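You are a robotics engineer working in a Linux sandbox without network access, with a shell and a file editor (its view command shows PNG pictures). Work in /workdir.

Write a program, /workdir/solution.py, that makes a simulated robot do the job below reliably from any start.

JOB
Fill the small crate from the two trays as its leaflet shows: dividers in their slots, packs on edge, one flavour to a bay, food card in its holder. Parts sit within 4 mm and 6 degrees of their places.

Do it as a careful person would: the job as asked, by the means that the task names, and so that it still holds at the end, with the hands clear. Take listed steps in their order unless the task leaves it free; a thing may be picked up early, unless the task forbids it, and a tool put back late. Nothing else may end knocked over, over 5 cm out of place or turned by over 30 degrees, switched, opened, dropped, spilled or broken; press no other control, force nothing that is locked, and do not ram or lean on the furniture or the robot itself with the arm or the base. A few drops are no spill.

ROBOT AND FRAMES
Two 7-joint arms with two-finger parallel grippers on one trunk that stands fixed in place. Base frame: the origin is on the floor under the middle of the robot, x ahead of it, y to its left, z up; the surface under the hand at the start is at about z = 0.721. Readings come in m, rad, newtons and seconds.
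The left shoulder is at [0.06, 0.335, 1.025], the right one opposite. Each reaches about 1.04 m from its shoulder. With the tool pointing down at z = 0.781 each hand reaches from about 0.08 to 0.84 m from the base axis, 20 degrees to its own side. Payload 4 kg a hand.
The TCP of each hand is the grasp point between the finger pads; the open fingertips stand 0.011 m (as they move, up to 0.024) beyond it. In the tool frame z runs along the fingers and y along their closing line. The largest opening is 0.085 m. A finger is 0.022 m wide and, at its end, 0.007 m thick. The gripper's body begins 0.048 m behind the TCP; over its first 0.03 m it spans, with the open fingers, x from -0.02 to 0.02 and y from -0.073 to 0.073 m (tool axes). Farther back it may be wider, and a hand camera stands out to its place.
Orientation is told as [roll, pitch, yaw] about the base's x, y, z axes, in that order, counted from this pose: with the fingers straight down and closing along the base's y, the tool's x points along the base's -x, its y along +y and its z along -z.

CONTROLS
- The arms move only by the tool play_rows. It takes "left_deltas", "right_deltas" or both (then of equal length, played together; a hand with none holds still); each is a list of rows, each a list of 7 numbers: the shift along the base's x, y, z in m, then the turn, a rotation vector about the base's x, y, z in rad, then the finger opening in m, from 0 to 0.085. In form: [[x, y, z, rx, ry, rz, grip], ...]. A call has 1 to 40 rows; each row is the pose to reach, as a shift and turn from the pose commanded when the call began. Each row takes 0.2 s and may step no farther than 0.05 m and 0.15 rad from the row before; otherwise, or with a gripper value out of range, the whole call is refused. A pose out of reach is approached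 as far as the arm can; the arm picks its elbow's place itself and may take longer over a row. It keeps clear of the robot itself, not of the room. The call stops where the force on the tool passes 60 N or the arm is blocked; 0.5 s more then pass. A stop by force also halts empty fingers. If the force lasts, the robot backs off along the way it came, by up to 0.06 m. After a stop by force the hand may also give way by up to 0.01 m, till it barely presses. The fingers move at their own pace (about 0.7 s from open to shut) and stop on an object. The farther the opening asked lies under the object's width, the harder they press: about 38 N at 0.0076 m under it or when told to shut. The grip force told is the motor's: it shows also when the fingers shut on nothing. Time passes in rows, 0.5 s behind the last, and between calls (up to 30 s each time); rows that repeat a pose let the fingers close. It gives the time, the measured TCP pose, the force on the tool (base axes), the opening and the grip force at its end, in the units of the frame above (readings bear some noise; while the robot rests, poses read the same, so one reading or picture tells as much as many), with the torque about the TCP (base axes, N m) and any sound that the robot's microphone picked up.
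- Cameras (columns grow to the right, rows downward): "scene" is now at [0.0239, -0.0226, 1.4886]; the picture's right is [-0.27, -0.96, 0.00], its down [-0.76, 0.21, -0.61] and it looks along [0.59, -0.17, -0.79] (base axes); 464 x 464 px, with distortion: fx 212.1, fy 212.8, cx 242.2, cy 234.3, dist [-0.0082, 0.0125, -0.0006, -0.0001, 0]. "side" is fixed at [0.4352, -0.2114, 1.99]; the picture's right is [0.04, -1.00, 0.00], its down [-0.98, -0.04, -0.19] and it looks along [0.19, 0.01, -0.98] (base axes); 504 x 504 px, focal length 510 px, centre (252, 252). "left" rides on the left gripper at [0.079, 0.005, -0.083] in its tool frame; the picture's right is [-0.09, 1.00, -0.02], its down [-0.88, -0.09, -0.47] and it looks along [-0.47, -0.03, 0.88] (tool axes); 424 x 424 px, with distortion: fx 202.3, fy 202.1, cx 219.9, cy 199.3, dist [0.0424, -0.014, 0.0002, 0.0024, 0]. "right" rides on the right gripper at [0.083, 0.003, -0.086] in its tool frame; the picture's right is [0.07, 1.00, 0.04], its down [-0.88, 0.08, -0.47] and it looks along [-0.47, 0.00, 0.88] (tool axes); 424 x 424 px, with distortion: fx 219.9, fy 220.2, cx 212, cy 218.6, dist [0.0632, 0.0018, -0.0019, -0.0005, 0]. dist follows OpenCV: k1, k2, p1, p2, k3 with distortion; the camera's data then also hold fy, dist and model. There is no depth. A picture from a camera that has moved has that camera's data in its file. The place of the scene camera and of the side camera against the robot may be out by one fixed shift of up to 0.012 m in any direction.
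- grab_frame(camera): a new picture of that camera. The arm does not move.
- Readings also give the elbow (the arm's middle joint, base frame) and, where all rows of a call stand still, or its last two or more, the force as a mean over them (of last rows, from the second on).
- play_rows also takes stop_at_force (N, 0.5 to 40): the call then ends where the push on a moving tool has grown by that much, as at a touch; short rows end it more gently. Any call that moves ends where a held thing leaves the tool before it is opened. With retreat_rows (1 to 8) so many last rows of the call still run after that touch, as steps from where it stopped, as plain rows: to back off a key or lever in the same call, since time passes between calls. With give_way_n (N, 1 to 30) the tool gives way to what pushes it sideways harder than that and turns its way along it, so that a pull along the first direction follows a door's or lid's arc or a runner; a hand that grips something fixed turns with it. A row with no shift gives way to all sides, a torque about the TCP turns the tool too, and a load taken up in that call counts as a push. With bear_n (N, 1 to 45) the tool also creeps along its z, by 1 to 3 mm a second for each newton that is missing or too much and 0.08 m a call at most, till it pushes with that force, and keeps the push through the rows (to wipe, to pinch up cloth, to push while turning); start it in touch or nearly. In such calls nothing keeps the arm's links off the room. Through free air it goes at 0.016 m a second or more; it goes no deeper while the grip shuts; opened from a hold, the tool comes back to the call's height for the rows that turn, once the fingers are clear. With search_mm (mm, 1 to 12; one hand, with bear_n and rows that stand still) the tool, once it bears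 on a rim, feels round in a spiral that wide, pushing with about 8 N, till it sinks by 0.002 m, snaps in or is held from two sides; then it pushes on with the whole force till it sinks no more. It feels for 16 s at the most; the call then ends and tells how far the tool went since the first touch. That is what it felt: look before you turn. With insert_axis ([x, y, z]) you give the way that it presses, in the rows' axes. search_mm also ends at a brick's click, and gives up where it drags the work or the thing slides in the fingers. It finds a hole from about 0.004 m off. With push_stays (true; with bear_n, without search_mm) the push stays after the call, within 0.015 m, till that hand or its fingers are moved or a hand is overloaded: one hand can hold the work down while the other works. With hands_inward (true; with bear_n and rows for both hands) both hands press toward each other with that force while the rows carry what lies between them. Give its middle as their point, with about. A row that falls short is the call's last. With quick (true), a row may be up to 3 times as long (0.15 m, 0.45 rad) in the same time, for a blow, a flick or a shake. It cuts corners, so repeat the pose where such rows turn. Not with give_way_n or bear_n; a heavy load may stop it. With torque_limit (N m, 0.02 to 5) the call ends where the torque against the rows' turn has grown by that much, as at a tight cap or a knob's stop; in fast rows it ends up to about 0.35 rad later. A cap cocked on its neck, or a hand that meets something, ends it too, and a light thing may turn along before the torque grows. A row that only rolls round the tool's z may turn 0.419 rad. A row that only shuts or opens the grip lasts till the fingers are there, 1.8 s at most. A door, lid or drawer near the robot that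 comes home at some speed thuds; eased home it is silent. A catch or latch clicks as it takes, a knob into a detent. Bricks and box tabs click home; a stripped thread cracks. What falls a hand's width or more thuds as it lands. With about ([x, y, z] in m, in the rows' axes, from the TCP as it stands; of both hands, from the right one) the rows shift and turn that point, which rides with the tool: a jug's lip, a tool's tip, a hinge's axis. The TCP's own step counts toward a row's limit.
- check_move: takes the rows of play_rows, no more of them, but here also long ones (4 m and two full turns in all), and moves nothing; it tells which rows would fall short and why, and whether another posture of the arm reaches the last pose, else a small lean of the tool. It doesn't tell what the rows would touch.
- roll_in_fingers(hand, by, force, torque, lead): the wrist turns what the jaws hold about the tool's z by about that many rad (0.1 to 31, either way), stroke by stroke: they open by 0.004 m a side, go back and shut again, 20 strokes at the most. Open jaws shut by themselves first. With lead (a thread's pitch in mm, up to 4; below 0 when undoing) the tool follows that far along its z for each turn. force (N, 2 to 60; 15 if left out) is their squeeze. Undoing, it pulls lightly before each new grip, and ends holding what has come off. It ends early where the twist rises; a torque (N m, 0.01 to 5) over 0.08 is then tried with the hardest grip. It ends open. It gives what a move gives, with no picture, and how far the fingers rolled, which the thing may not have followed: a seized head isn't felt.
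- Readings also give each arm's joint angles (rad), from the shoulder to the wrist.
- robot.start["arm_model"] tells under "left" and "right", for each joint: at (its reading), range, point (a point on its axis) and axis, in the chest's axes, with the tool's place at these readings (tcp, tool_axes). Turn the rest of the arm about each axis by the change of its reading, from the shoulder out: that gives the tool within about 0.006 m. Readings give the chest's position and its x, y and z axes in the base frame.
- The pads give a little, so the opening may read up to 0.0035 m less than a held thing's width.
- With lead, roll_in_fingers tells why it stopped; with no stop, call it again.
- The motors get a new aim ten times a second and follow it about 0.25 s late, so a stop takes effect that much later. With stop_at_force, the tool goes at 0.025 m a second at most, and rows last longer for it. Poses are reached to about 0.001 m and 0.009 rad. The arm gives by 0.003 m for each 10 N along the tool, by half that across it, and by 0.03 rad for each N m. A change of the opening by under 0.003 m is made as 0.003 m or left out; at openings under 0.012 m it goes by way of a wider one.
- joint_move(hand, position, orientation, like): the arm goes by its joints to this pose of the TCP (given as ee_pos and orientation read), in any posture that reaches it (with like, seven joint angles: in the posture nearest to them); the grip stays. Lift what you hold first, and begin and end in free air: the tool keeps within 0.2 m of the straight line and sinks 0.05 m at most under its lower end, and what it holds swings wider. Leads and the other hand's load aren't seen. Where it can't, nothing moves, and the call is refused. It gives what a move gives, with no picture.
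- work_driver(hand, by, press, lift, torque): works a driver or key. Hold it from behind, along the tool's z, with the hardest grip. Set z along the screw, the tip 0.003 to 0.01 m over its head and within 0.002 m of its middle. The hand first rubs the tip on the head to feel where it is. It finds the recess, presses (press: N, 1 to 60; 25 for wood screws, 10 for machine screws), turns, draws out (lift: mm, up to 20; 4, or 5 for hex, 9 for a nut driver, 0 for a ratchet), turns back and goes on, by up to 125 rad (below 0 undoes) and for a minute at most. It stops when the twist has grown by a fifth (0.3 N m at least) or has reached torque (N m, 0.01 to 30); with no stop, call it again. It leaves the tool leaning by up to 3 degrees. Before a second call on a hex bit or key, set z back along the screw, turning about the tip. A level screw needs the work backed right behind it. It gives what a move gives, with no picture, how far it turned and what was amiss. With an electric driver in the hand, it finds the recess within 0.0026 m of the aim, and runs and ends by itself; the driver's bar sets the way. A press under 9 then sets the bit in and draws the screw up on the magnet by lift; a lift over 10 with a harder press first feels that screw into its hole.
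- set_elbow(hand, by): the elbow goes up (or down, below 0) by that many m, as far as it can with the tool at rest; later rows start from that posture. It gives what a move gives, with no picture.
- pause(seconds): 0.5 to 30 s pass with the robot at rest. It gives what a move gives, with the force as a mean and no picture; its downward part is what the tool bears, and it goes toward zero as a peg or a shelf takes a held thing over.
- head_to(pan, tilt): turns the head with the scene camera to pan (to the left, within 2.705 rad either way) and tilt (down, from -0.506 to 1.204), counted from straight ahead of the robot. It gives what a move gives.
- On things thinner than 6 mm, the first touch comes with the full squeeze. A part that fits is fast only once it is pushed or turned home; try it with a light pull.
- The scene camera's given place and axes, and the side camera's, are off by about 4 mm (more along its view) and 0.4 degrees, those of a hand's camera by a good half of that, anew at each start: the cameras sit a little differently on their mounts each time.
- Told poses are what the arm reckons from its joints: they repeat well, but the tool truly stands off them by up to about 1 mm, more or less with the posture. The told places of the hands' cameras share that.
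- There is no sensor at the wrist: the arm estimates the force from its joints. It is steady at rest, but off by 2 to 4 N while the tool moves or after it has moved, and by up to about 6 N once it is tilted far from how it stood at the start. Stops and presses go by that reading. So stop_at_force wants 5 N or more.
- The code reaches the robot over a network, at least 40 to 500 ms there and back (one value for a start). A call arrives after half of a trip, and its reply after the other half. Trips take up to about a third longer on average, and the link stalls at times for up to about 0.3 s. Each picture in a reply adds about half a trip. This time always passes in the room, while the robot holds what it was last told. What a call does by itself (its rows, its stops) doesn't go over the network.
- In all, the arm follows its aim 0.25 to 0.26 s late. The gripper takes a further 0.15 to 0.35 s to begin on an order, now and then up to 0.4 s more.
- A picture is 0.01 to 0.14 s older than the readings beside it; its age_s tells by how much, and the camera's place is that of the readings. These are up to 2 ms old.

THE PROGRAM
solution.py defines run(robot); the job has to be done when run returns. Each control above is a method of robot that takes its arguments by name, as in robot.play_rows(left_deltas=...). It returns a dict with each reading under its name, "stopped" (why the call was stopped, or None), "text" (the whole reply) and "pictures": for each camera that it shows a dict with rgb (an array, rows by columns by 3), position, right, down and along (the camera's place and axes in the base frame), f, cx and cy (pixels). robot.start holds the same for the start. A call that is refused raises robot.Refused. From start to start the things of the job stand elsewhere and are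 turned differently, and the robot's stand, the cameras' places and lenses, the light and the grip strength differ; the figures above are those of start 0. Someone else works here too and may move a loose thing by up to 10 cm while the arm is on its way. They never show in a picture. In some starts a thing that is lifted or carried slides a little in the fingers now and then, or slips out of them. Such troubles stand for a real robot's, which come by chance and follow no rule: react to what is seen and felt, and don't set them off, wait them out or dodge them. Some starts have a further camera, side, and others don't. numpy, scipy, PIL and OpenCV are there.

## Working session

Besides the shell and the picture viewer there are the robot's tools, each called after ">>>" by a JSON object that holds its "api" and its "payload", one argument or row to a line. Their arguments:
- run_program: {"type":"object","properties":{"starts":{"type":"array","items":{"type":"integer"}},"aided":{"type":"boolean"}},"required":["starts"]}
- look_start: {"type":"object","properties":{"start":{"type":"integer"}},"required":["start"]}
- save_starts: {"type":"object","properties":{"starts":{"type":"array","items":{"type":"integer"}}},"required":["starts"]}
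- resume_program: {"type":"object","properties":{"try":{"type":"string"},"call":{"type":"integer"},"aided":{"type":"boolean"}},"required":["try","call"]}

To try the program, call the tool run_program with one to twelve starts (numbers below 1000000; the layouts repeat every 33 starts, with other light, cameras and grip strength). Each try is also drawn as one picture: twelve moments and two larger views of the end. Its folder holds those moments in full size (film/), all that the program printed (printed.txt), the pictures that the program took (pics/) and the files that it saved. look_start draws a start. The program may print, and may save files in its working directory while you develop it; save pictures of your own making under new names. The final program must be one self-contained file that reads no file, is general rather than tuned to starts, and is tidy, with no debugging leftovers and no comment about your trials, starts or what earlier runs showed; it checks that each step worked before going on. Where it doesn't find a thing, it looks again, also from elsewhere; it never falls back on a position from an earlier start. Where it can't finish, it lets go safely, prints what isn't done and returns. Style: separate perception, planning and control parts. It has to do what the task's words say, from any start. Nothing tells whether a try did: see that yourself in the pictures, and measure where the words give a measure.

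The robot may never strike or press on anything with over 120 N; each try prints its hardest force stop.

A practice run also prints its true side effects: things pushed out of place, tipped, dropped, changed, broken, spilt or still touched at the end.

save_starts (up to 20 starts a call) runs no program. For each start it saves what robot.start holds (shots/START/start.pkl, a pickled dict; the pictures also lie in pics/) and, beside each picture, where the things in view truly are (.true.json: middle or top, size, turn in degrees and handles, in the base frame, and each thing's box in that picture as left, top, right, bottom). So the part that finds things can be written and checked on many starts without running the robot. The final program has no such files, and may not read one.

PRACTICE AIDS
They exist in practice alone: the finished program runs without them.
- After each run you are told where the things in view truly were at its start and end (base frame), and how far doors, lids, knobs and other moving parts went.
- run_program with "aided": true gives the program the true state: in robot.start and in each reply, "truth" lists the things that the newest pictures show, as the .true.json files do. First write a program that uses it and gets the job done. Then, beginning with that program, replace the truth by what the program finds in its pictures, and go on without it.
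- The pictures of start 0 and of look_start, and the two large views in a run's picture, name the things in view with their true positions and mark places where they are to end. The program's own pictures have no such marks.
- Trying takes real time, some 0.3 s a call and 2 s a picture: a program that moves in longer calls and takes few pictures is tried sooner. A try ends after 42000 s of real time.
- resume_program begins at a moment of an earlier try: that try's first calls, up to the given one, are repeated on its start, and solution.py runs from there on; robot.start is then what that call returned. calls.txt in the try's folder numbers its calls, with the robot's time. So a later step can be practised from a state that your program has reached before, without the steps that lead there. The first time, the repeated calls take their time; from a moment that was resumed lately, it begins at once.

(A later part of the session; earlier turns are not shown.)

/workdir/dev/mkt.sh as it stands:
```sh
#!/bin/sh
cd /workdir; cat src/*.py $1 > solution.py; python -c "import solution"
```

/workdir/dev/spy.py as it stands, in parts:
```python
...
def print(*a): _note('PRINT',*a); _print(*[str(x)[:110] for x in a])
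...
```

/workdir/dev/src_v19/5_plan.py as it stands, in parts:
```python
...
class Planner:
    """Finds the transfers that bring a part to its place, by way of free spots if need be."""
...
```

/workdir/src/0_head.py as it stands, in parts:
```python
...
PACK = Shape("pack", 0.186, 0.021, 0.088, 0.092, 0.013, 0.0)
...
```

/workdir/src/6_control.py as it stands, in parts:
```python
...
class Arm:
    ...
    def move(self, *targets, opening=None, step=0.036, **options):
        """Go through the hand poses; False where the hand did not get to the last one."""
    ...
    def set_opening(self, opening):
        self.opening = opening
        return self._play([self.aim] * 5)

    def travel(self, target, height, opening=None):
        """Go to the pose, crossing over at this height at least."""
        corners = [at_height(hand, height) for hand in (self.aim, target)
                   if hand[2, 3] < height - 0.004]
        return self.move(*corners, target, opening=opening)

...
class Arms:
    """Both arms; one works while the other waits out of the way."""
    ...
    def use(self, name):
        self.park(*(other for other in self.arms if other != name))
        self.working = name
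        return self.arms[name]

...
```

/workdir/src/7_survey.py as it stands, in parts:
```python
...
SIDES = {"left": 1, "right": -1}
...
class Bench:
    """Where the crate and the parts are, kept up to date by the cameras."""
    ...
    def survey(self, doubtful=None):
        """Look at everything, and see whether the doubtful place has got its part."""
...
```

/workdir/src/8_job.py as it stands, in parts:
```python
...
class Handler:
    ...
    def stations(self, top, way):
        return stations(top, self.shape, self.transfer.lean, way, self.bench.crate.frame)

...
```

```bash
cd /workdir && cat > dev/x6.py <<'E'

def rows(a,gs,**k):
    a.reply=a.robot.play_rows(**{a.name+'_deltas':[[0,0,0,0,0,0,g/1e3] for g in gs]},**k); a.stopped=a.reply['stopped'] or ''; a.opening=gs[-1]/1e3
def run(robot):
    arms=Arms(robot); b=Bench(robot,arms)
    b.survey(); P=Planner(b.crate.frame); F=open('x.txt','w')
    for sp in b.stock:
        if sp.shape is not PACK or sp.holds is None: continue
        o=[(lean,arm,P.way(sp,arm,lean,P.UPRIGHT)) for lean in P.LEANS for arm in SIDES]; o=[x for x in o if x[2]]
        if not o: continue
        lean,arm,(_,way)=o[0]; a=arms.use(arm); at=stations(sp.top,PACK,lean,way,b.crate.frame)
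        a.travel(at.above,arms.height,.034); a.move(at.above,at.astride,step=.005,stop_at_force=10); out=[]
        for c in (20.8,20.4,20,19.6,19.2,18.8,18.4)[:3 if sp.holds=='chocolate' else 9]:
            out.append('|%.1f:'%c)
            for k in range(1 if sp.holds=='chocolate' else 3):
                rows(a,[34]*2); rows(a,[c]*4); s=a.stopped
                if s: rows(a,[c]*4)
                out.append('%.1f/%.1f%s'%(a.width*1e3,a.squeeze,'!' if s else ''))
                if s: break
        print(sp.holds[:2],arm[0],*out,file=F,flush=True)
        a.set_opening(.034); a.move(at.above,step=.005)
E
dev/mkt.sh dev/x6.py
```

```text
(no output)
```

>>> {"api": "run_program", "payload": {
  "starts": [118,134,131],
  "aided": true
}}

```text
start 118: the program ran to its end; ended at 867 s after 450 calls; force stops 1, the hardest at 60 N; side effects: order vanilla broken; order strawberry broken; order pandan broken; order pandan broken; order orange broken; order strawberry broken; picture: runs/033_start118/film.png
truly, at the start (base frame, m): small blue crate middle [0.766, -0.211, 0.762], turned -99.0 degrees; card divider middle [0.628, -0.08, 0.749], turned -99.0 degrees; card divider middle [0.594, -0.293, 0.749], turned 81.0 degrees; card divider middle [0.6, -0.075, 0.749], turned -99.0 degrees; card divider middle [0.566, -0.288, 0.749], turned 81.0 degrees; food card middle [0.564, -0.169, 0.753], turned 83.0 degrees; vanilla tray pack middle [0.624, 0.171, 0.76], turned -99.0 degrees; strawberry tray pack middle [0.664, 0.164, 0.76], turned -99.0 degrees; pandan tray pack middle [0.703, 0.158, 0.76], turned -99.0 degrees; chocolate tray pack middle [0.743, 0.151, 0.76], turned -99.0 degrees; strawberry tray pack middle [0.782, 0.145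, 0.76], turned -99.0 degrees; orange tray pack middle [0.822, 0.138, 0.76], turned -99.0 degrees; vanilla tray pack middle [0.861, 0.131, 0.76], turned 81.0 degrees; pandan tray pack middle [0.9, 0.125, 0.76], turned 81.0 degrees; chocolate tray pack middle [0.543, -0.529, 0.76], turned 83.0 degrees; pandan tray pack middle [0.742, -0.552, 0.76], turned 83.0 degrees
truly, at the end (base frame, m): small blue crate middle [0.766, -0.211, 0.762], turned -99.0 degrees; card divider middle [0.628, -0.08, 0.749], turned -99.0 degrees; card divider middle [0.594, -0.293, 0.749], turned 81.0 degrees; card divider middle [0.6, -0.075, 0.749], turned -99.0 degrees; card divider middle [0.566, -0.288, 0.749], turned 81.0 degrees; food card middle [0.564, -0.169, 0.753], turned 83.0 degrees; vanilla tray pack middle [0.627, 0.171, 0.76], turned -100.0 degrees; strawberry tray pack middle [0.666, 0.164, 0.76], turned -99.0 degrees; pandan tray pack middle [0.706, 0.157, 0.76], turned -99.0 degrees; chocolate tray pack middle [0.745, 0.152, 0.76], turned -99.0 degrees; strawberry tray pack middle [0.783, 0.146, 0.76], turned -99.0 degrees; orange tray pack middle [0.822, 0.138, 0.76], turned -99.0 degrees; vanilla tray pack middle [0.862, 0.131, 0.76], turned 81.0 degrees; pandan tray pack middle [0.901, 0.125, 0.76], turned 81.0 degrees; chocolate tray pack middle [0.545, -0.529, 0.76], turned 83.0 degrees; pandan tray pack middle [0.742, -0.553, 0.76], turned 83.0 degrees

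start 134: the program ran to its end; ended at 1062 s after 595 calls; force stops 0; side effects: order vanilla broken; order strawberry broken; order pandan broken; order strawberry broken; order orange broken; order vanilla broken; picture: runs/033_start134/film.png
truly, at the start (base frame, m): small blue crate middle [0.684, 0.119, 0.769], turned -83.0 degrees; card divider middle [0.516, 0.209, 0.756], turned -83.0 degrees; card divider middle [0.541, -0.006, 0.756], turned 97.0 degrees; card divider middle [0.487, 0.205, 0.756], turned -83.0 degrees; card divider middle [0.512, -0.009, 0.756], turned 97.0 degrees; food card middle [0.471, 0.095, 0.76], turned 97.0 degrees; vanilla tray pack middle [0.446, 0.439, 0.767], turned -83.0 degrees; strawberry tray pack middle [0.486, 0.444, 0.767], turned -83.0 degrees; pandan tray pack middle [0.526, 0.448, 0.767], turned -83.0 degrees; chocolate tray pack middle [0.566, 0.453, 0.767], turned -83.0 degrees; strawberry tray pack middle [0.605, 0.457, 0.767], turned -83.0 degrees; orange tray pack middle [0.645, 0.462, 0.767], turned -83.0 degrees; vanilla tray pack middle [0.685, 0.467, 0.767], turned 97.0 degrees; pandan tray pack middle [0.725, 0.471, 0.767], turned 97.0 degrees; chocolate tray pack middle [0.644, -0.241, 0.767], turned 100.0 degrees; pandan tray pack middle [0.605, -0.249, 0.767], turned -78.0 degrees
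truly, at the end (base frame, m): small blue crate middle [0.684, 0.119, 0.769], turned -83.0 degrees; card divider middle [0.516, 0.209, 0.756], turned -83.0 degrees; card divider middle [0.541, -0.006, 0.756], turned 97.0 degrees; card divider middle [0.487, 0.205, 0.756], turned -83.0 degrees; card divider middle [0.512, -0.009, 0.756], turned 97.0 degrees; food card middle [0.471, 0.095, 0.76], turned 97.0 degrees; vanilla tray pack middle [0.447, 0.439, 0.767], turned -84.0 degrees; strawberry tray pack middle [0.487, 0.444, 0.767], turned -84.0 degrees; pandan tray pack middle [0.527, 0.448, 0.767], turned -83.0 degrees; chocolate tray pack middle [0.566, 0.453, 0.767], turned -83.0 degrees; strawberry tray pack middle [0.606, 0.458, 0.767], turned -83.0 degrees; orange tray pack middle [0.646, 0.462, 0.767], turned -83.0 degrees; vanilla tray pack middle [0.686, 0.467, 0.767], turned 96.0 degrees; pandan tray pack middle [0.725, 0.471, 0.767], turned 96.0 degrees; chocolate tray pack middle [0.644, -0.241, 0.767], turned 100.0 degrees; pandan tray pack middle [0.605, -0.249, 0.767], turned -78.0 degrees

start 131: the program ran to its end; ended at 1130 s after 634 calls; force stops 0; side effects: none; picture: runs/033_start131/film.png
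truly, at the start (base frame, m): small blue crate middle [0.644, -0.224, 0.776], turned -98.0 degrees; card divider middle [0.486, -0.079, 0.763], turned -98.0 degrees; card divider middle [0.454, -0.293, 0.763], turned 82.0 degrees; card divider middle [0.457, -0.075, 0.763], turned -98.0 degrees; card divider middle [0.426, -0.289, 0.763], turned 82.0 degrees; food card middle [0.422, -0.177, 0.767], turned 83.0 degrees; vanilla tray pack middle [0.478, 0.177, 0.774], turned -101.0 degrees; strawberry tray pack middle [0.518, 0.169, 0.774], turned -101.0 degrees; pandan tray pack middle [0.557, 0.162, 0.774], turned -101.0 degrees; chocolate tray pack middle [0.596, 0.154, 0.774], turned -101.0 degrees; strawberry tray pack middle [0.636, 0.147, 0.774], turned -101.0 degrees; orange tray pack middle [0.675, 0.139, 0.774], turned -101.0 degrees; vanilla tray pack middle [0.714, 0.132, 0.774], turned -101.0 degrees; pandan tray pack middle [0.581, -0.56, 0.774], turned -98.0 degrees; chocolate tray pack middle [0.541, -0.555, 0.774], turned -98.0 degrees; pandan tray pack middle [0.621, -0.566, 0.774], turned 82.0 degrees
truly, at the end (base frame, m): small blue crate middle [0.644, -0.224, 0.776], turned -98.0 degrees; card divider middle [0.486, -0.079, 0.763], turned -98.0 degrees; card divider middle [0.454, -0.293, 0.763], turned 82.0 degrees; card divider middle [0.457, -0.075, 0.763], turned -98.0 degrees; card divider middle [0.426, -0.289, 0.763], turned 82.0 degrees; food card middle [0.422, -0.177, 0.767], turned 83.0 degrees; vanilla tray pack middle [0.478, 0.177, 0.774], turned -101.0 degrees; strawberry tray pack middle [0.517, 0.169, 0.774], turned -101.0 degrees; pandan tray pack middle [0.557, 0.162, 0.774], turned -101.0 degrees; chocolate tray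 pack middle [0.596, 0.154, 0.774], turned -101.0 degrees; strawberry tray pack middle [0.634, 0.145, 0.774], turned -101.0 degrees; orange tray pack middle [0.674, 0.14, 0.774], turned -101.0 degrees; vanilla tray pack middle [0.713, 0.131, 0.774], turned -102.0 degrees; pandan tray pack middle [0.581, -0.56, 0.774], turned -98.0 degrees; chocolate tray pack middle [0.541, -0.555, 0.774], turned -99.0 degrees; pandan tray pack middle [0.621, -0.566, 0.774], turned 82.0 degrees
```

```bash
cd /workdir && for f in runs/033*/x.txt; do echo $f; sed 's/ [0-9.]*\// /g' $f | head -11; done
```

```text
runs/033_start118/x.txt
va l |20.8: 2.0 0.9 0.8 |20.4: 2.2 1.1 2.7 |20.0: 3.6 3.6 0.1! |19.6: 0.0 0.0 0.0 |19.2: 0.0 0.0 0.0 |18.8: 0.0 0.0 0.1 |18.4: 0.1 0.1 0.0
st l |20.8: 1.5 0.6 0.2 |20.4: 2.0 0.6 2.4 |20.0: 3.3 3.9 0.0! |19.6: 0.0 0.0 0.1 |19.2: 0.1 0.1 0.0 |18.8: 0.1 0.1 0.1 |18.4: 0.0 0.1 0.1
pa l |20.8: 2.1 0.9 0.2 |20.4: 2.2 1.0 2.8 |20.0: 3.8 3.9 4.1 |19.6: 4.1 3.9 4.6 |19.2: 0.0! |18.8: 0.2 0.1 0.1 |18.4: 0.0 0.2 0.1
ch r |20.8: 2.6 |20.4: 40.4 |20.0: 20.6
va r |20.8: 1.3 0.3 0.3 |20.4: 2.2 0.8 2.4 |20.0: 3.9 3.7 0.0! |19.6: 0.1 0.1 0.0 |19.2: 0.1 0.1 0.1 |18.8: 0.1 0.1 0.1 |18.4: 0.1 0.0 0.0
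ch r |20.8: 1.5 |20.4: 4.1 |20.0: 20.1
or r |20.8: 0.4 0.5 0.8 |20.4: 1.7 1.6 3.0 |20.0: 2.9 0.0! |19.6: 0.0 0.0 0.1 |19.2: 0.1 0.1 0.0 |18.8: 0.1 0.0 0.0 |18.4: 0.0 0.0 0.0
st r |20.8: 2.3 0.2 0.9 |20.4: 2.2 0.9 2.5 |20.0: 3.2 3.9 0.1! |19.6: 0.0 0.1 0.0 |19.2: 0.1 0.1 0.0 |18.8: 0.0 0.0 0.0 |18.4: 0.1 0.0 0.1
ch r |20.8: 3.2 |20.4: 4.5 |20.0: 20.1
or r |20.8: 0.9 0.4 0.1 |20.4: 2.4 1.5 2.8 |20.0: 3.6 0.1! |19.6: 0.1 0.0 0.1 |19.2: 0.1 0.0 0.1 |18.8: 0.1 0.0 0.1 |18.4: 0.0 0.1 0.1
pa r |20.8: 0.8 0.1 0.8 |20.4: 2.2 1.0 2.8 |20.0: 3.8 3.8 0.1! |19.6: 0.1 0.1 0.1 |19.2: 0.0 0.1 0.1 |18.8: 0.0 0.1 0.0 |18.4: 0.0 0.1 0.1
runs/033_start131/x.txt
va l |20.8: 0.8 0.8 0.5 |20.4: 1.7 2.2 0.9 |20.0: 1.9 2.5 2.5 |19.6: 2.3 2.1 2.5 |19.2: 3.8 3.3 2.9 |18.8: 3.8 5.0 4.9 |18.4: 5.0 4.6 4.9
st l |20.8: 0.2 1.6 0.7 |20.4: 2.1 0.6 1.4 |20.0: 2.1 2.2 2.7 |19.6: 3.0 2.8 2.8 |19.2: 2.1 2.3 3.0 |18.8: 5.1 5.0 5.1 |18.4: 5.2 5.1 4.6
pa l |20.8: 0.2 0.3 0.0 |20.4: 1.4 0.5 1.8 |20.0: 2.6 2.9 2.3 |19.6: 2.9 2.2 2.6 |19.2: 2.8 2.4 2.2 |18.8: 4.0 4.3 5.7 |18.4: 4.8 5.8 5.5
ch l |20.8: 0.2 |20.4: 2.3 |20.0: 19.1
st l |20.8: 1.2 0.1 0.2 |20.4: 1.7 1.0 1.7 |20.0: 3.3 2.4 2.8 |19.6: 2.8 2.8 2.6 |19.2: 2.1 3.2 2.5 |18.8: 3.6 5.2 4.7 |18.4: 5.0 5.7 4.8
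or l |20.8: 0.5 0.1 0.1 |20.4: 1.6 0.5 2.4 |20.0: 2.3 2.2 2.9 |19.6: 2.9 3.1 2.4 |19.2: 2.8 2.4 2.4 |18.8: 4.1 4.8 4.7 |18.4: 5.3 5.2 5.1
va l |20.8: 0.3 0.9 0.3 |20.4: 2.4 0.7 2.0 |20.0: 2.1 2.4 2.4 |19.6: 2.1 2.3 2.5 |19.2: 2.6 2.4 2.6 |18.8: 4.6 4.9 4.9 |18.4: 5.6 5.0 4.7
or r |20.8: 0.9 0.4 0.2 |20.4: 1.8 2.7 0.5 |20.0: 2.6 2.5 2.2 |19.6: 2.6 2.5 2.4 |19.2: 4.3 3.1 2.9 |18.8: 4.0 5.0 4.7 |18.4: 4.5 5.3 5.1
va r |20.8: 1.6 0.1 0.1 |20.4: 1.3 2.8 1.3 |20.0: 2.1 2.3 2.2 |19.6: 1.9 2.4 2.2 |19.2: 4.3 2.6 2.2 |18.8: 4.4 5.1 4.2 |18.4: 5.5 4.6 5.1
ch r |20.8: 1.7 |20.4: 2.6 |20.0: 19.1
or r |20.8: 0.9 0.6 0.7 |20.4: 2.1 0.6 2.3 |20.0: 2.5 2.6 2.8 |19.6: 2.7 3.0 2.7 |19.2: 2.0 2.4 2.6 |18.8: 4.2 4.9 4.6 |18.4: 5.3 5.4 5.0
runs/033_start134/x.txt
va l |20.8: 0.9 0.6 0.8 |20.4: 2.3 1.0 2.4 |20.0: 3.8 4.2 0.1! |19.6: 0.1 0.1 0.1 |19.2: 0.0 0.0 0.0 |18.8: 0.0 0.1 0.0 |18.4: 0.1 0.1 0.0
st l |20.8: 1.1 0.5 0.5 |20.4: 2.1 1.3 2.8 |20.0: 3.1 3.9 0.1! |19.6: 0.1 0.1 0.0 |19.2: 0.1 0.1 0.2 |18.8: 0.0 0.1 0.1 |18.4: 0.1 0.0 0.1
pa l |20.8: 1.3 0.3 0.7 |20.4: 2.1 1.1 3.2 |20.0: 3.9 3.7 0.1! |19.6: 0.1 0.0 0.0 |19.2: 0.0 0.1 0.1 |18.8: 0.1 0.1 0.1 |18.4: 0.1 0.1 0.0
ch l |20.8: 1.0 |20.4: 3.4 |20.0: 19.3
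st l |20.8: 0.7 0.3 0.8 |20.4: 2.4 0.8 2.4 |20.0: 3.6 4.2 0.1! |19.6: 0.0 0.0 0.1 |19.2: 0.0 0.0 0.0 |18.8: 0.0 0.0 0.1 |18.4: 0.1 0.1 0.1
or l |20.8: 0.7 0.7 0.5 |20.4: 2.6 0.7 2.1 |20.0: 3.5 4.3 0.1! |19.6: 0.2 0.1 0.0 |19.2: 0.0 0.1 0.0 |18.8: 0.0 0.1 0.0 |18.4: 0.0 0.1 0.0
va l |20.8: 0.5 0.3 0.6 |20.4: 2.1 0.9 2.4 |20.0: 3.6 3.7 0.1! |19.6: 0.0 0.0 0.1 |19.2: 0.0 0.0 0.1 |18.8: 0.0 0.1 0.0 |18.4: 0.1 0.0 0.1
pa l |20.8: 1.0 0.6 0.0 |20.4: 1.6 0.3 2.2 |20.0: 3.7 3.6 3.9 |19.6: 3.3 3.4 4.0 |19.2: 0.1! |18.8: 0.1 0.0 0.1 |18.4: 0.1 0.0 0.0
or r |20.8: 0.1 0.1 0.0 |20.4: 2.2 0.6 2.4 |20.0: 4.0 4.0 0.0! |19.6: 0.1 0.1 0.0 |19.2: 0.1 0.1 0.0 |18.8: 0.2 0.1 0.0 |18.4: 0.1 0.1 0.1
or r |20.8: 0.6 0.6 0.3 |20.4: 2.1 1.6 2.3 |20.0: 3.6 3.5 0.0! |19.6: 0.0 0.1 0.0 |19.2: 0.0 0.0 0.1 |18.8: 0.1 0.0 0.1 |18.4: 0.1 0.0 0.0
pa r |20.8: 1.5 0.3 0.4 |20.4: 2.3 0.7 2.7 |20.0: 3.4 4.3 0.0! |19.6: 0.0 0.0 0.0 |19.2: 0.1 0.1 0.1 |18.8: 0.0 0.1 0.0 |18.4: 0.1 0.1 0.1
```

```bash
cd /workdir && sed -n '1p;3p;4p;7p' runs/033_start118/x.txt; sed -n '1p;8p' runs/033_start134/x.txt;  sed -n '1p' runs/033_start131/x.txt; sed -n '47,100p' runs/033_start134/calls.txt | awk '{printf "%.1f ", $2-p; p=$2}'; echo; sed -n '47,100p' runs/033_start131/calls.txt | awk '{printf "%.1f ", $2-p; p=$2}'
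```

```text
va l |20.8: 21.2/2.0 21.2/0.9 21.2/0.8 |20.4: 20.8/2.2 21.2/1.1 20.8/2.7 |20.0: 20.8/3.6 20.4/3.6 20.0/0.1! |19.6: 20.0/0.0 20.0/0.0 20.0/0.0 |19.2: 18.9/0.0 18.9/0.0 18.9/0.0 |18.8: 18.9/0.0 18.9/0.0 18.9/0.1 |18.4: 18.9/0.1 18.9/0.1 18.9/0.0
pa l |20.8: 21.2/2.1 21.2/0.9 21.2/0.2 |20.4: 20.8/2.2 21.2/1.0 20.8/2.8 |20.0: 20.8/3.8 20.8/3.9 20.4/4.1 |19.6: 20.8/4.1 20.8/3.9 20.8/4.6 |19.2: 18.9/0.0! |18.8: 18.9/0.2 18.9/0.1 18.9/0.1 |18.4: 17.9/0.0 17.9/0.2 17.9/0.1
ch r |20.8: 21.6/2.6 |20.4: 21.6/40.4 |20.0: 21.6/20.6
or r |20.8: 21.2/0.4 21.2/0.5 21.2/0.8 |20.4: 20.8/1.7 21.2/1.6 20.8/3.0 |20.0: 20.8/2.9 20.0/0.0! |19.6: 20.0/0.0 20.0/0.0 20.0/0.1 |19.2: 18.9/0.1 18.9/0.1 18.9/0.0 |18.8: 18.9/0.1 18.9/0.0 18.9/0.0 |18.4: 18.9/0.0 18.5/0.0 18.5/0.0
va l |20.8: 21.2/0.9 21.2/0.6 21.2/0.8 |20.4: 20.8/2.3 21.2/1.0 20.8/2.4 |20.0: 20.8/3.8 20.8/4.2 20.4/0.1! |19.6: 19.2/0.1 19.2/0.1 19.2/0.1 |19.2: 19.2/0.0 19.2/0.0 19.2/0.0 |18.8: 19.2/0.0 19.2/0.1 18.8/0.0 |18.4: 18.0/0.1 18.0/0.1 18.0/0.0
pa l |20.8: 21.2/1.0 21.2/0.6 21.6/0.0 |20.4: 20.8/1.6 21.2/0.3 20.8/2.2 |20.0: 20.8/3.7 20.8/3.6 20.8/3.9 |19.6: 20.8/3.3 20.8/3.4 20.8/4.0 |19.2: 19.6/0.1! |18.8: 18.4/0.1 18.4/0.0 18.4/0.1 |18.4: 18.4/0.1 18.4/0.0 18.4/0.0
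va l |20.8: 21.1/0.8 21.1/0.8 21.1/0.5 |20.4: 21.1/1.7 20.7/2.2 21.1/0.9 |20.0: 20.7/1.9 20.7/2.5 20.7/2.5 |19.6: 20.7/2.3 20.7/2.1 20.7/2.5 |19.2: 20.7/3.8 20.7/3.3 20.7/2.9 |18.8: 20.7/3.8 20.4/5.0 20.4/4.9 |18.4: 20.4/5.0 20.4/4.6 20.4/4.9
120.7 0.1 2.0 0.0 8.3 5.0 3.3 1.0 1.7 1.4 1.8 1.3 1.8 1.8 1.7 1.4 1.8 1.3 1.8 1.3 1.8 1.4 1.7 1.2 2.0 1.4 1.4 1.7 1.6 1.7 1.6 1.8 1.3 1.8 1.5 1.6 1.8 1.7 1.4 1.8 1.3 1.8 1.3 1.8 1.3 1.8 1.4 1.8 1.3 1.8 1.9 3.0 2.8 3.2 
120.7 0.0 2.0 0.1 7.8 4.4 3.3 0.9 1.8 1.4 1.7 1.6 1.8 1.3 1.8 1.4 1.7 1.4 1.7 1.2 1.8 1.3 1.8 1.7 1.8 1.4 2.0 1.3 1.8 1.4 1.9 1.4 2.0 1.3 1.8 1.4 1.9 1.4 1.8 1.3 1.8 1.3 1.8 1.4 1.5 1.8 1.7 1.4 1.7 2.0 3.0 2.8 3.1 1.0 
```

```bash
cd /workdir && ls && wc -l src/* && cat mk.sh && cat src/0_head.py src/8_job.py
```

```text
dev
lm.py
mk.sh
mont.py
pics
runs
shots
solution.py
src
start0
tr.py
up.py
v
  137 src/0_head.py
  237 src/1_picture.py
  273 src/2_parts.py
   64 src/4_reach.py
  164 src/5_plan.py
  179 src/6_control.py
  282 src/7_survey.py
  253 src/8_job.py
 1589 total
#!/bin/sh
cd /workdir; cat src/*.py > solution.py
[ "$1" = final ] || { cat dev/spy.py; echo "_DONE=${1:-0}"; } >> solution.py
python -c "import solution" && wc -l solution.py
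"""Fill the small crate as its leaflet shows: dividers, packs by flavour, food card.

Lengths are in metres and angles in radians. A pose is a 4 x 4 matrix in the base frame.
The crate's frame lies on the table under the middle of its rim, y along its length.
A part's frame lies in the middle of its top edge, x along that edge and z up.
A hand's frame lies between the shut fingertips, x toward its camera and z toward its wrist.
"""
from collections import namedtuple
from contextlib import suppress
from copy import copy
from dataclasses import dataclass, field
from functools import cache, cached_property
from heapq import heappop, heappush
from itertools import product

import cv2
import numpy as np
from scipy.ndimage import uniform_filter1d
from scipy.optimize import least_squares, linear_sum_assignment, minimize
from scipy.spatial.transform import Rotation

DEG = np.pi / 180

# ======================================================================================
# The things of the job and the robot's build
# ======================================================================================

# least_lean: how far the hand has to lean for its camera to see the far end of the held part.
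Shape = namedtuple("Shape", "name length thickness height rest_top grip_depth least_lean")
DIVIDER = Shape("divider", 0.197, 0.004, 0.062, 0.068, 0.015, 10 * DEG)
PACK = Shape("pack", 0.186, 0.021, 0.088, 0.092, 0.013, 0.0)
CARD = Shape("food card", 0.110, 0.002, 0.070, 0.076, 0.015, 20 * DEG)

# The bays from left to right, as the leaflet shows them with the card holder in front.
FLAVOURS = ("strawberry", "pandan", "vanilla", "chocolate", "orange")
ALLOWED_SHIFT, ALLOWED_TURN = 0.004, 6 * DEG

RIM_HEIGHT = 0.099
RIM_OUTER = (0.1125, 0.2055)
RIM_INNER = (0.1004, 0.1934)
CRATE_FLOOR = 0.004
SLOTS_Y = (0.117, 0.039, -0.039, -0.117)
BAYS_Y = (0.156, 0.078, 0.0, -0.078, -0.156)
BAY_PITCH = 0.0243
HOLDER_X, HOLDER_TOP = -0.1165, 0.122
TRAY_RIB = 0.016

TABLE_GUESS, WORK_AHEAD = 0.72, 0.68
SHOULDERS = {"left": np.array([0.06, 0.335, 1.025]), "right": np.array([0.06, -0.335, 1.025])}
UPPER_ARM, FOREARM, HAND_LENGTH = 0.421, 0.314, 0.333
TIP_BEYOND_TCP = 0.024
FINGER_WIDTH = 0.022
WIDE_OPEN = 0.085


# ======================================================================================
# Geometry
# ======================================================================================

def pose(position=(0, 0, 0), heading=0.0, side=0.0, lean=0.0):
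    """Turn by heading about z, tip by side about x, then lean the z axis back toward -x."""
    matrix = np.eye(4)
    matrix[:3, :3] = Rotation.from_euler("ZXY", [heading, side, -lean]).as_matrix()
    matrix[:3, 3] = position
    return matrix


def angles_of(matrix):
    """Heading, side and lean of a pose."""
    return Rotation.from_matrix(matrix[:3, :3]).as_euler("ZXY") * (1, 1, -1)


def heading_of(matrix):
    return np.arctan2(-matrix[0, 1], matrix[1, 1])


def shifted(matrix, shift):
    """The pose moved along the base's axes."""
    return pose(shift) @ matrix


def raised(matrix, height):
    return shifted(matrix, (0, 0, height))


def at_height(matrix, height):
    return raised(matrix, height - matrix[2, 3])


def apply(matrix, points):
    return np.asarray(points, float) @ matrix[:3, :3].T + matrix[:3, 3]


def relative(frame, matrix):
    """The pose as seen in the given frame."""
    return np.linalg.solve(frame, matrix)


def facing(top, like):
    """The part's pose, end for end if that brings it nearer to the other."""
    return top if top[:3, 0] @ like[:3, 0] >= 0 else top @ pose(heading=np.pi)


def turn_between(first, second):
    return Rotation.from_matrix(second[:3, :3] @ first[:3, :3].T).as_rotvec()


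def between(first, second, share):
    matrix = first + (second - first) * share
    turn = Rotation.from_rotvec(turn_between(first, second) * share)
    matrix[:3, :3] = turn.as_matrix() @ first[:3, :3]
    return matrix


def distance(first, second):
    return np.linalg.norm(first[:3, 3] - second[:3, 3])


def apart(first, second, gaps):
    """Whether the first pose lies off the second by more than the gaps along its x or y."""
    return (abs(relative(second, first)[:2, 3]) > gaps).any()


def wrap(angle, period=2 * np.pi):
    return (angle + period / 2) % period - period / 2


def grid(xs, ys, z=0.0):
    """Points of a level plane as an array of len(xs) x len(ys) x 3."""
    return np.stack(np.broadcast_arrays(np.asarray(xs)[:, None], np.asarray(ys)[None], z), -1)


def span(half, step):
    count = int(round(half / step))
    return np.arange(-count, count + 1) * step


# ======================================================================================
# Control: taking and setting down
# ======================================================================================

Openings = namedtuple("Openings", "astride tipping gripping releasing")
OPENINGS = {DIVIDER: Openings(0.016, 0.016, 0.0, 0.014), CARD: Openings(0.016, 0.016, 0.0, 0.014),
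            PACK: Openings(0.034, 0.030, 0.0174, 0.026)}
TOUCH, FIRM_TOUCH = 8, 10
LEFT_THE_TOOL = "left the tool"
NUDGES = (0.0, 0.0013, -0.0013, 0.0026, -0.0026)


class Handler:
    """Carries out one transfer, checking each step by camera, force and finger opening."""

    def __init__(self, bench, transfer):
        self.bench, self.transfer = bench, transfer
        self.arm = bench.arms.use(transfer.arm)
        self.shape, self.kind = transfer.source.shape, transfer.source.holds
        self.openings = OPENINGS[self.shape]
        self.grasp = in_hand(self.shape, transfer.lean)
        self.held = self.origin = None

    def carry_out(self):
        try:
            self.put(self.take())
        except Trouble:
            self.let_go()
            raise

    def stations(self, top, way):
        return stations(top, self.shape, self.transfer.lean, way, self.bench.crate.frame)

    def over_target(self):
        """The stations at the target, given how the part sits in the fingers."""
        correction = self.grasp @ np.linalg.inv(self.held)
        return Stations(*(hand @ correction for hand in
                          self.stations(self.transfer.target.top, self.transfer.place)))

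    def grips_part(self):
        thickness = self.shape.thickness
        return self.arm.squeeze > 1.5 and 0.7 * thickness - 0.0004 < self.arm.width < thickness + 0.003

    def need(self, worked, doing):
        """Raise Slip if the held part has gone, else Trouble if the move did not work."""
        if self.held is not None and (LEFT_THE_TOOL in self.arm.stopped or not self.grips_part()):
            self.held = None
            raise Slip(f"the {self.shape.name} slipped out while {doing}")
        if not worked:
            raise Trouble(f"{doing}: {self.arm.stopped}")

    def tip(self, hand):
        """Tip a pack with the open fingers; that it swings free between them is no harm."""
        for _ in range(3):
            if self.arm.move(hand, opening=self.openings.tipping, step=0.003,
                             stop_at_force=FIRM_TOUCH):
                return
            self.need(LEFT_THE_TOOL in self.arm.stopped, "tipping a pack")

    def grip(self):
        """Close the fingers, and a little farther if they feel nothing yet."""
        for opening in (self.openings.gripping, max(self.openings.gripping - 0.003, 0)):
            if not self.arm.set_opening(opening):
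                self.arm.set_opening(opening)
            if self.grips_part():
                return
        raise Trouble(f"the fingers did not close on the {self.shape.name}")

    def take(self):
        """Look at the part, grip it and lift it clear; gives the picture."""
        arm, source, way = self.arm, self.transfer.source, self.transfer.pick
        self.need(arm.travel(self.stations(source.top, way).above, self.bench.arms.height,
                             self.openings.astride + 0.005 * abs(way.side)), "going to a part")
        picture = arm.look()
        top = self.bench.locate(picture, source)
        if top is None:
            raise Trouble(f"the {self.shape.name} is not to be seen where it stood")
        self.origin = at = self.stations(top, way)
        self.need(arm.move(at.above, at.astride, step=0.005, stop_at_force=FIRM_TOUCH),
                  "reaching down")
        if way.tilt or way.side != way.twist:
            self.tip(at.gripping)
        self.grip()
        self.held = self.grasp
        self.need(arm.move(at.drawn, at.lifted, step=0.012), "lifting")
        source.holds = None
        return picture

    def sight_target(self, outlook):
        """Carry the part near its target and refit the target's carrier; gives the picture."""
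        arm, bench, carrier = self.arm, self.bench, self.transfer.target.carrier
        tried = []
        for _ in range(4):
            hand = self.over_target().lifted
            if not carrier.is_tray:
                hands = sighting_poses(arm.name, hand, outlook, carrier.frame)
                hand = next((hand for hand in hands
                             if all(distance(hand, other) > 0.035 for other in tried)), hand)
            self.need(arm.move(hand), "carrying")
            picture = arm.look()
            beyond = picture.past(self.held, self.shape)
            if carrier.is_tray:
                bench.follow_tray(beyond, carrier)
            if carrier.is_tray or bench.follow_crate(beyond):
                return picture
            tried = [] if bench.regain_crate(beyond) else tried + [hand]
        raise Trouble("the crate's rim is not to be seen")

    def measure_held(self, picture):
        """See how the part sits in the fingers. A pack keeps its pose unless it has slid."""
        top = picture.hand @ self.held
        if self.shape is PACK:
            score, seen, _ = fit_pack([picture], top, self.kind, IN_THE_FINGERS)
            if score < 0.8 * PLAINLY_SEEN:
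                raise Trouble("the pack sits askew in the fingers")
            if distance(seen, top) > 0.003 or np.linalg.norm(turn_between(top, seen)) > 2 * DEG:
                self.held = relative(picture.hand, seen)
        else:
            shifts = span(0.022, 0.00025)
            shift = shifts[strip_end_costs(picture, top, self.shape, shifts).argmin()]
            if abs(shift) > 0.02:
                raise Trouble(f"the {self.shape.name} is gripped far off its middle")
            self.held = self.held @ pose((shift, 0, 0))

    def thread_divider(self):
        """Bring the divider's foot under the rim askew, where its ends have room, and square it."""
        arm, target = self.arm, self.transfer.target

        def hand(foot_height, skew):
            top = raised(target.top, foot_height - CRATE_FLOOR)
            return top @ pose(heading=self.transfer.place.flip + skew) @ np.linalg.inv(self.held)

        over, under = RIM_HEIGHT + CLEARANCE, RIM_HEIGHT - 0.009
        skew = min((18 * DEG, -18 * DEG), key=lambda skew: np.linalg.norm(
            wrist_of(hand(over, skew)) - SHOULDERS[arm.name]))
        self.need(arm.move(hand(over, skew)), "carrying")
        self.need(arm.move(hand(under, skew), hand(under, 0), step=0.01, stop_at_force=TOUCH),
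                  "bringing a divider in")

    def release_height(self):
        """How far over its rest a pack is let go, so that the fingers clear what stands by."""
        target = self.transfer.target
        if target.wants not in FLAVOURS:
            return 0.002 if self.shape is PACK else 0.0
        by_wall = abs(target.local[1, 3]) > RIM_INNER[1] - BAY_PITCH
        corner = FINGER_WIDTH / 2 * np.sin(self.transfer.lean) - np.linalg.inv(self.held)[2, 3]
        return corner + 0.002 + by_wall * (RIM_HEIGHT - target.local[2, 3])

    def lower(self, down):
        """Lower the part to its seat; where it lands on an edge, try a little to either side."""
        arm, seat = self.arm, down @ self.held
        slack = 0.007 if self.shape is PACK else self.shape.grip_depth
        for nudge in NUDGES:
            down = seat @ pose((0, nudge, 0)) @ np.linalg.inv(self.held)
            if nudge:
                clear = raised(arm.hand, 0.007)
                self.need(arm.move(clear, at_height(down, clear[2, 3]), step=0.005), "lowering")
            arm.move(down, step=0.005, stop_at_force=TOUCH)
            self.need(arm.stopped != arm.SHORT, "lowering")
            if self.shape is PACK:
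                self.measure_held(arm.look())
            if (arm.hand @ self.held - seat)[2, 3] < slack:
                return
        raise Trouble(f"the {self.shape.name} does not go down into its seat")

    def put(self, outlook):
        """Set the held part into the target and see that it stands there."""
        arm, bench, target = self.arm, self.bench, self.transfer.target
        self.measure_held(self.sight_target(outlook.past(self.held, self.shape)))
        if self.shape is DIVIDER:
            self.thread_divider()
        else:
            self.need(arm.move(self.over_target().lifted), "carrying")
        self.lower(raised(self.over_target().gripping, self.release_height()))
        arm.set_opening(self.openings.releasing if target.wants else self.openings.astride)
        target.holds, self.held = self.kind, None
        self.need(arm.withdraw(target.top[2, 3] + HOVER + 0.02), "drawing the hand back")
        picture = arm.look()
        if not (bench.inspect(target, [picture]) if target.wants
                else bench.locate(picture, target) is not None):
            target.holds = None
            raise Trouble(f"the {self.shape.name} is not to be seen where it was set down")

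    def let_go(self):
        """Set a held part back where it came from, then open the fingers and draw them clear."""
        arm, at = self.arm, self.origin
        if self.held is not None:
            high = raised(at.lifted, 0.03)
            arm.withdraw(high[2, 3])
            arm.move(high if reachable(arm.name, high) else at.lifted)
            arm.move(at.lifted, at.drawn, at.gripping, step=0.005, stop_at_force=FIRM_TOUCH)
        arm.set_opening(max(arm.opening, self.openings.tipping))
        arm.withdraw(self.bench.arms.height)


# ======================================================================================
# The job
# ======================================================================================

ATTEMPTS = 4
MOST_LEFT_OUT = 3


def fill(bench, place):
    """Plan and carry out the transfers that fill a place, with a stray part if there is one."""
    stands = bench.stands[FLAVOURS.index(place.wants) + 1:] if place.shape is PACK else []
    stock = bench.stock
    if any(stray.holds == place.wants for stray in bench.strays):
        stock = [spot for spot in stock if spot.holds != place.wants or spot in bench.strays]
    route = Planner(bench.crate.frame).route(place, stock, stands)
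    if route is None:
        raise Trouble("no such part is seen within reach")
    for transfer in route:
        Handler(bench, transfer).carry_out()


def fill_crate(bench):
    """Fill the places in the leaflet's order, looking everything over anew after trouble."""
    bench.survey()
    left_out = 0
    for place in bench.places:
        for _ in range(ATTEMPTS):
            try:
                if not place.holds:
                    fill(bench, place)
            except Trouble as trouble:
                print(f"{place.name}: {trouble}")
                if not (isinstance(trouble, Slip) and bench.knows_every_part()):
                    bench.survey(doubtful=place)
        left_out += not place.holds
        if left_out == MOST_LEFT_OUT:
            raise Trouble("too many parts could not be placed")


def look_over(bench):
    """See that the card and the packs still sit right; the packs now hide the dividers."""
    pictures = []
    for place in reversed(bench.places):
        if place.holds and place.shape is not DIVIDER and not bench.inspect(place, pictures):
            place.holds = None


def run(robot):
    arms = Arms(robot)
    bench = Bench(robot, arms)
    try:
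        fill_crate(bench)
        look_over(bench)
    except (Trouble, robot.Refused) as trouble:
        print(f"Stopped: {trouble}")
    arms.park()
    undone = [place.name for place in bench.places if not place.holds]
    print(f"Not in place: {', '.join(undone)}." if undone else "The crate is filled.")
```

```bash
cd /workdir && cat src/6_control.py && cat dev/x6.py dev/mkt.sh
```

```text
# ======================================================================================
# Control
# ======================================================================================

class Trouble(Exception):
    """A step did not work; the message says what was seen or felt."""


class Slip(Trouble):
    """The held part has left the fingers."""


class Arm:
    """One arm with its gripper and camera, moved by hand poses."""

    TOOL = pose((0, 0, TIP_BEYOND_TCP)) @ np.diag([1.0, -1, -1, 1])
    DOWN = np.diag([-1.0, 1, -1])
    PLAIN_POSTURE = [0.0, 0.4, 0.0, 1.5, 0.0, 1.4, 0.0]
    SHORT = "out of reach"

    def __init__(self, robot, name):
        self.robot, self.name = robot, name
        self.reply, self.stopped = robot.start, ""
        self.opening = min(self.width, WIDE_OPEN)
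        self.mount, self.white = np.zeros(6), np.ones(3)
        self._take_bearings()

    def _take_bearings(self):
        """Take the measured pose for the commanded one, and the heading from the wrist's joint."""
        self.aim, self.free_moves = self.hand, 1
        model = self.robot.start["arm_model"][self.name]
        by_joint = -np.sign(np.dot(model["axis"][6], model["tool_axes"][2])) * self.joints[6]
        self.heading = by_joint + wrap(heading_of(self.hand) - by_joint)

    @property
    def joints(self):
        return self.reply[f"{self.name}_joint angles"]

    @property
    def width(self):
        return self.reply[f"{self.name}_gripper_width"]

    @property
    def squeeze(self):
        return self.reply[f"{self.name}_grasp_force"]

    @property
    def hand(self):
        """The measured hand pose."""
        tool = pose(self.reply[f"{self.name}_ee_pos"])
        turn = Rotation.from_euler("xyz", self.reply[f"{self.name}_orientation"])
        tool[:3, :3] = turn.as_matrix() @ self.DOWN
        return tool @ np.linalg.inv(self.TOOL)

    def look(self):
        data = self.robot.grab_frame(camera=self.name)["pictures"][self.name]
        return Picture(data, self.hand, self.width, self.mount, self.white)

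    def _path(self, start, heading, target, step):
        """Poses on the way: the wrist goes straight, so it stays within reach."""
        first = np.r_[heading, angles_of(start)[1:]]
        last = angles_of(target)
        sweep = np.linalg.norm(last - first)
        length = distance(start, target) + 0.05 * sweep
        count = int(np.ceil(max(length / step, sweep / (3 * step), 1)))
        shares = np.arange(1, count + 1) / count
        if step > 0.012:
            speeds = np.r_[0.4, np.ones(count), 0.4]
            shares = np.cumsum(speeds) / speeds.sum()
        path = []
        for share in shares:
            wrist = wrist_of(start) + (wrist_of(target) - wrist_of(start)) * share
            hand = pose(wrist, *(first + (last - first) * share)) @ pose((0, 0, -HAND_LENGTH))
            hand[2, 3] = start[2, 3] + (target[2, 3] - start[2, 3]) * share
            path.append(hand)
        return path

    def _aim_after_stop(self, path):
        """The commanded pose: on the path where the robot says so, else where the hand is."""
        hand = self.hand
        if "on the row's line" not in self.stopped:
            return hand
        return min((between(first, second, share) for first, second in zip(path, path[1:])
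                    for share in np.linspace(0, 1, 21)),
                   key=lambda aim: np.hypot(distance(aim, hand),
                                            0.05 * np.linalg.norm(turn_between(aim, hand))))

    def _mend_aim(self):
        """After a stop the commanded pose is only roughly known; each free move tells it better."""
        self.free_moves += 1
        self.aim = between(self.aim, self.hand, max(1 / self.free_moves, 0.1))

    def _play(self, path, **options):
        """Play the poses; False where the hand was stopped or fell short."""
        for first in range(0, len(path), 40):
            chunk, start = path[first:first + 40], self.aim
            rows = [[*map(float, (hand @ self.TOOL - start @ self.TOOL)[:3, 3]),
                     *map(float, turn_between(start, hand)), float(self.opening)]
                    for hand in chunk]
            try:
                self.reply = self.robot.play_rows(**{f"{self.name}_deltas": rows}, **options)
            except self.robot.Refused as refusal:
                self.stopped = f"refused: {refusal}"
                return False
            self.stopped = self.reply["stopped"] or (
                self.SHORT if self.SHORT in self.reply["text"] else "")
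            self.aim = self._aim_after_stop([start] + chunk) if self.stopped else chunk[-1]
            for hand in chunk + [self.aim]:
                self.heading += wrap(heading_of(hand) - self.heading)
            if self.stopped:
                self.free_moves = 0
                return False
        return True

    def move(self, *targets, opening=None, step=0.036, **options):
        """Go through the hand poses; False where the hand did not get to the last one."""
        if opening is not None:
            self.opening = opening
        path, start, heading = [], self.aim, self.heading
        for target in targets:
            path += self._path(start, heading, target, step)
            start, heading = target, heading_of(target)
        arrived = self._play(path + path[-1:], **options)
        if arrived and not options:
            self._mend_aim()
        return arrived

    def set_opening(self, opening):
        self.opening = opening
        return self._play([self.aim] * 5)

    def travel(self, target, height, opening=None):
        """Go to the pose, crossing over at this height at least."""
        corners = [at_height(hand, height) for hand in (self.aim, target)
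                   if hand[2, 3] < height - 0.004]
        return self.move(*corners, target, opening=opening)

    def withdraw(self, height):
        """Rise to this height in the plane of the finger pads."""
        hand = self.aim
        up = np.array([0, 0, 1]) - hand[:3, 1] * hand[2, 1]
        return self.move(shifted(hand, up / up[2] * max(height - hand[2, 3], 0)), step=0.012)

    def park(self, height):
        """Go to the parking pose, and there unwind the shoulder if it has swung far round."""
        home = parking_pose(self.name)
        if distance(self.hand, home) > 0.01:
            self.travel(home, height)
        if self.stopped in ("", self.SHORT) and (abs(self.joints[0]) > 1.6 or self.joints[1] < 0):
            self.withdraw(home[2, 3])
            tool = home @ self.TOOL
            turn = Rotation.from_matrix(tool[:3, :3] @ self.DOWN).as_euler("xyz")
            with suppress(self.robot.Refused):
                self.reply = self.robot.joint_move(hand=self.name, position=tool[:3, 3].tolist(),
                                                   orientation=turn.tolist(), like=self.PLAIN_POSTURE)
                self._take_bearings()


class Arms:
    """Both arms; one works while the other waits out of the way."""

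    def __init__(self, robot):
        self.arms = {name: Arm(robot, name) for name in SHOULDERS}
        self.height = TABLE_GUESS + 0.16
        self.working = None

    def working_first(self):
        return sorted(self.arms, key=lambda name: name != self.working)

    def use(self, name):
        self.park(*(other for other in self.arms if other != name))
        self.working = name
        return self.arms[name]

    def park(self, *names):
        for name in names or self.arms:
            self.arms[name].park(self.height)



def rows(a,gs,**k):
    a.reply=a.robot.play_rows(**{a.name+'_deltas':[[0,0,0,0,0,0,g/1e3] for g in gs]},**k); a.stopped=a.reply['stopped'] or ''; a.opening=gs[-1]/1e3
def run(robot):
    arms=Arms(robot); b=Bench(robot,arms)
    b.survey(); P=Planner(b.crate.frame); F=open('x.txt','w')
    for sp in b.stock:
        if sp.shape is not PACK or sp.holds is None: continue
        o=[(lean,arm,P.way(sp,arm,lean,P.UPRIGHT)) for lean in P.LEANS for arm in SIDES]; o=[x for x in o if x[2]]
        if not o: continue
        lean,arm,(_,way)=o[0]; a=arms.use(arm); at=stations(sp.top,PACK,lean,way,b.crate.frame)
        a.travel(at.above,arms.height,.034); a.move(at.above,at.astride,step=.005,stop_at_force=10); out=[]
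        for c in (20.8,20.4,20,19.6,19.2,18.8,18.4)[:3 if sp.holds=='chocolate' else 9]:
            out.append('|%.1f:'%c)
            for k in range(1 if sp.holds=='chocolate' else 3):
                rows(a,[34]*2); rows(a,[c]*4); s=a.stopped
                if s: rows(a,[c]*4)
                out.append('%.1f/%.1f%s'%(a.width*1e3,a.squeeze,'!' if s else ''))
                if s: break
        print(sp.holds[:2],arm[0],*out,file=F,flush=True)
        a.set_opening(.034); a.move(at.above,step=.005)
#!/bin/sh
cd /workdir; cat src/*.py $1 > solution.py; python -c "import solution"
```

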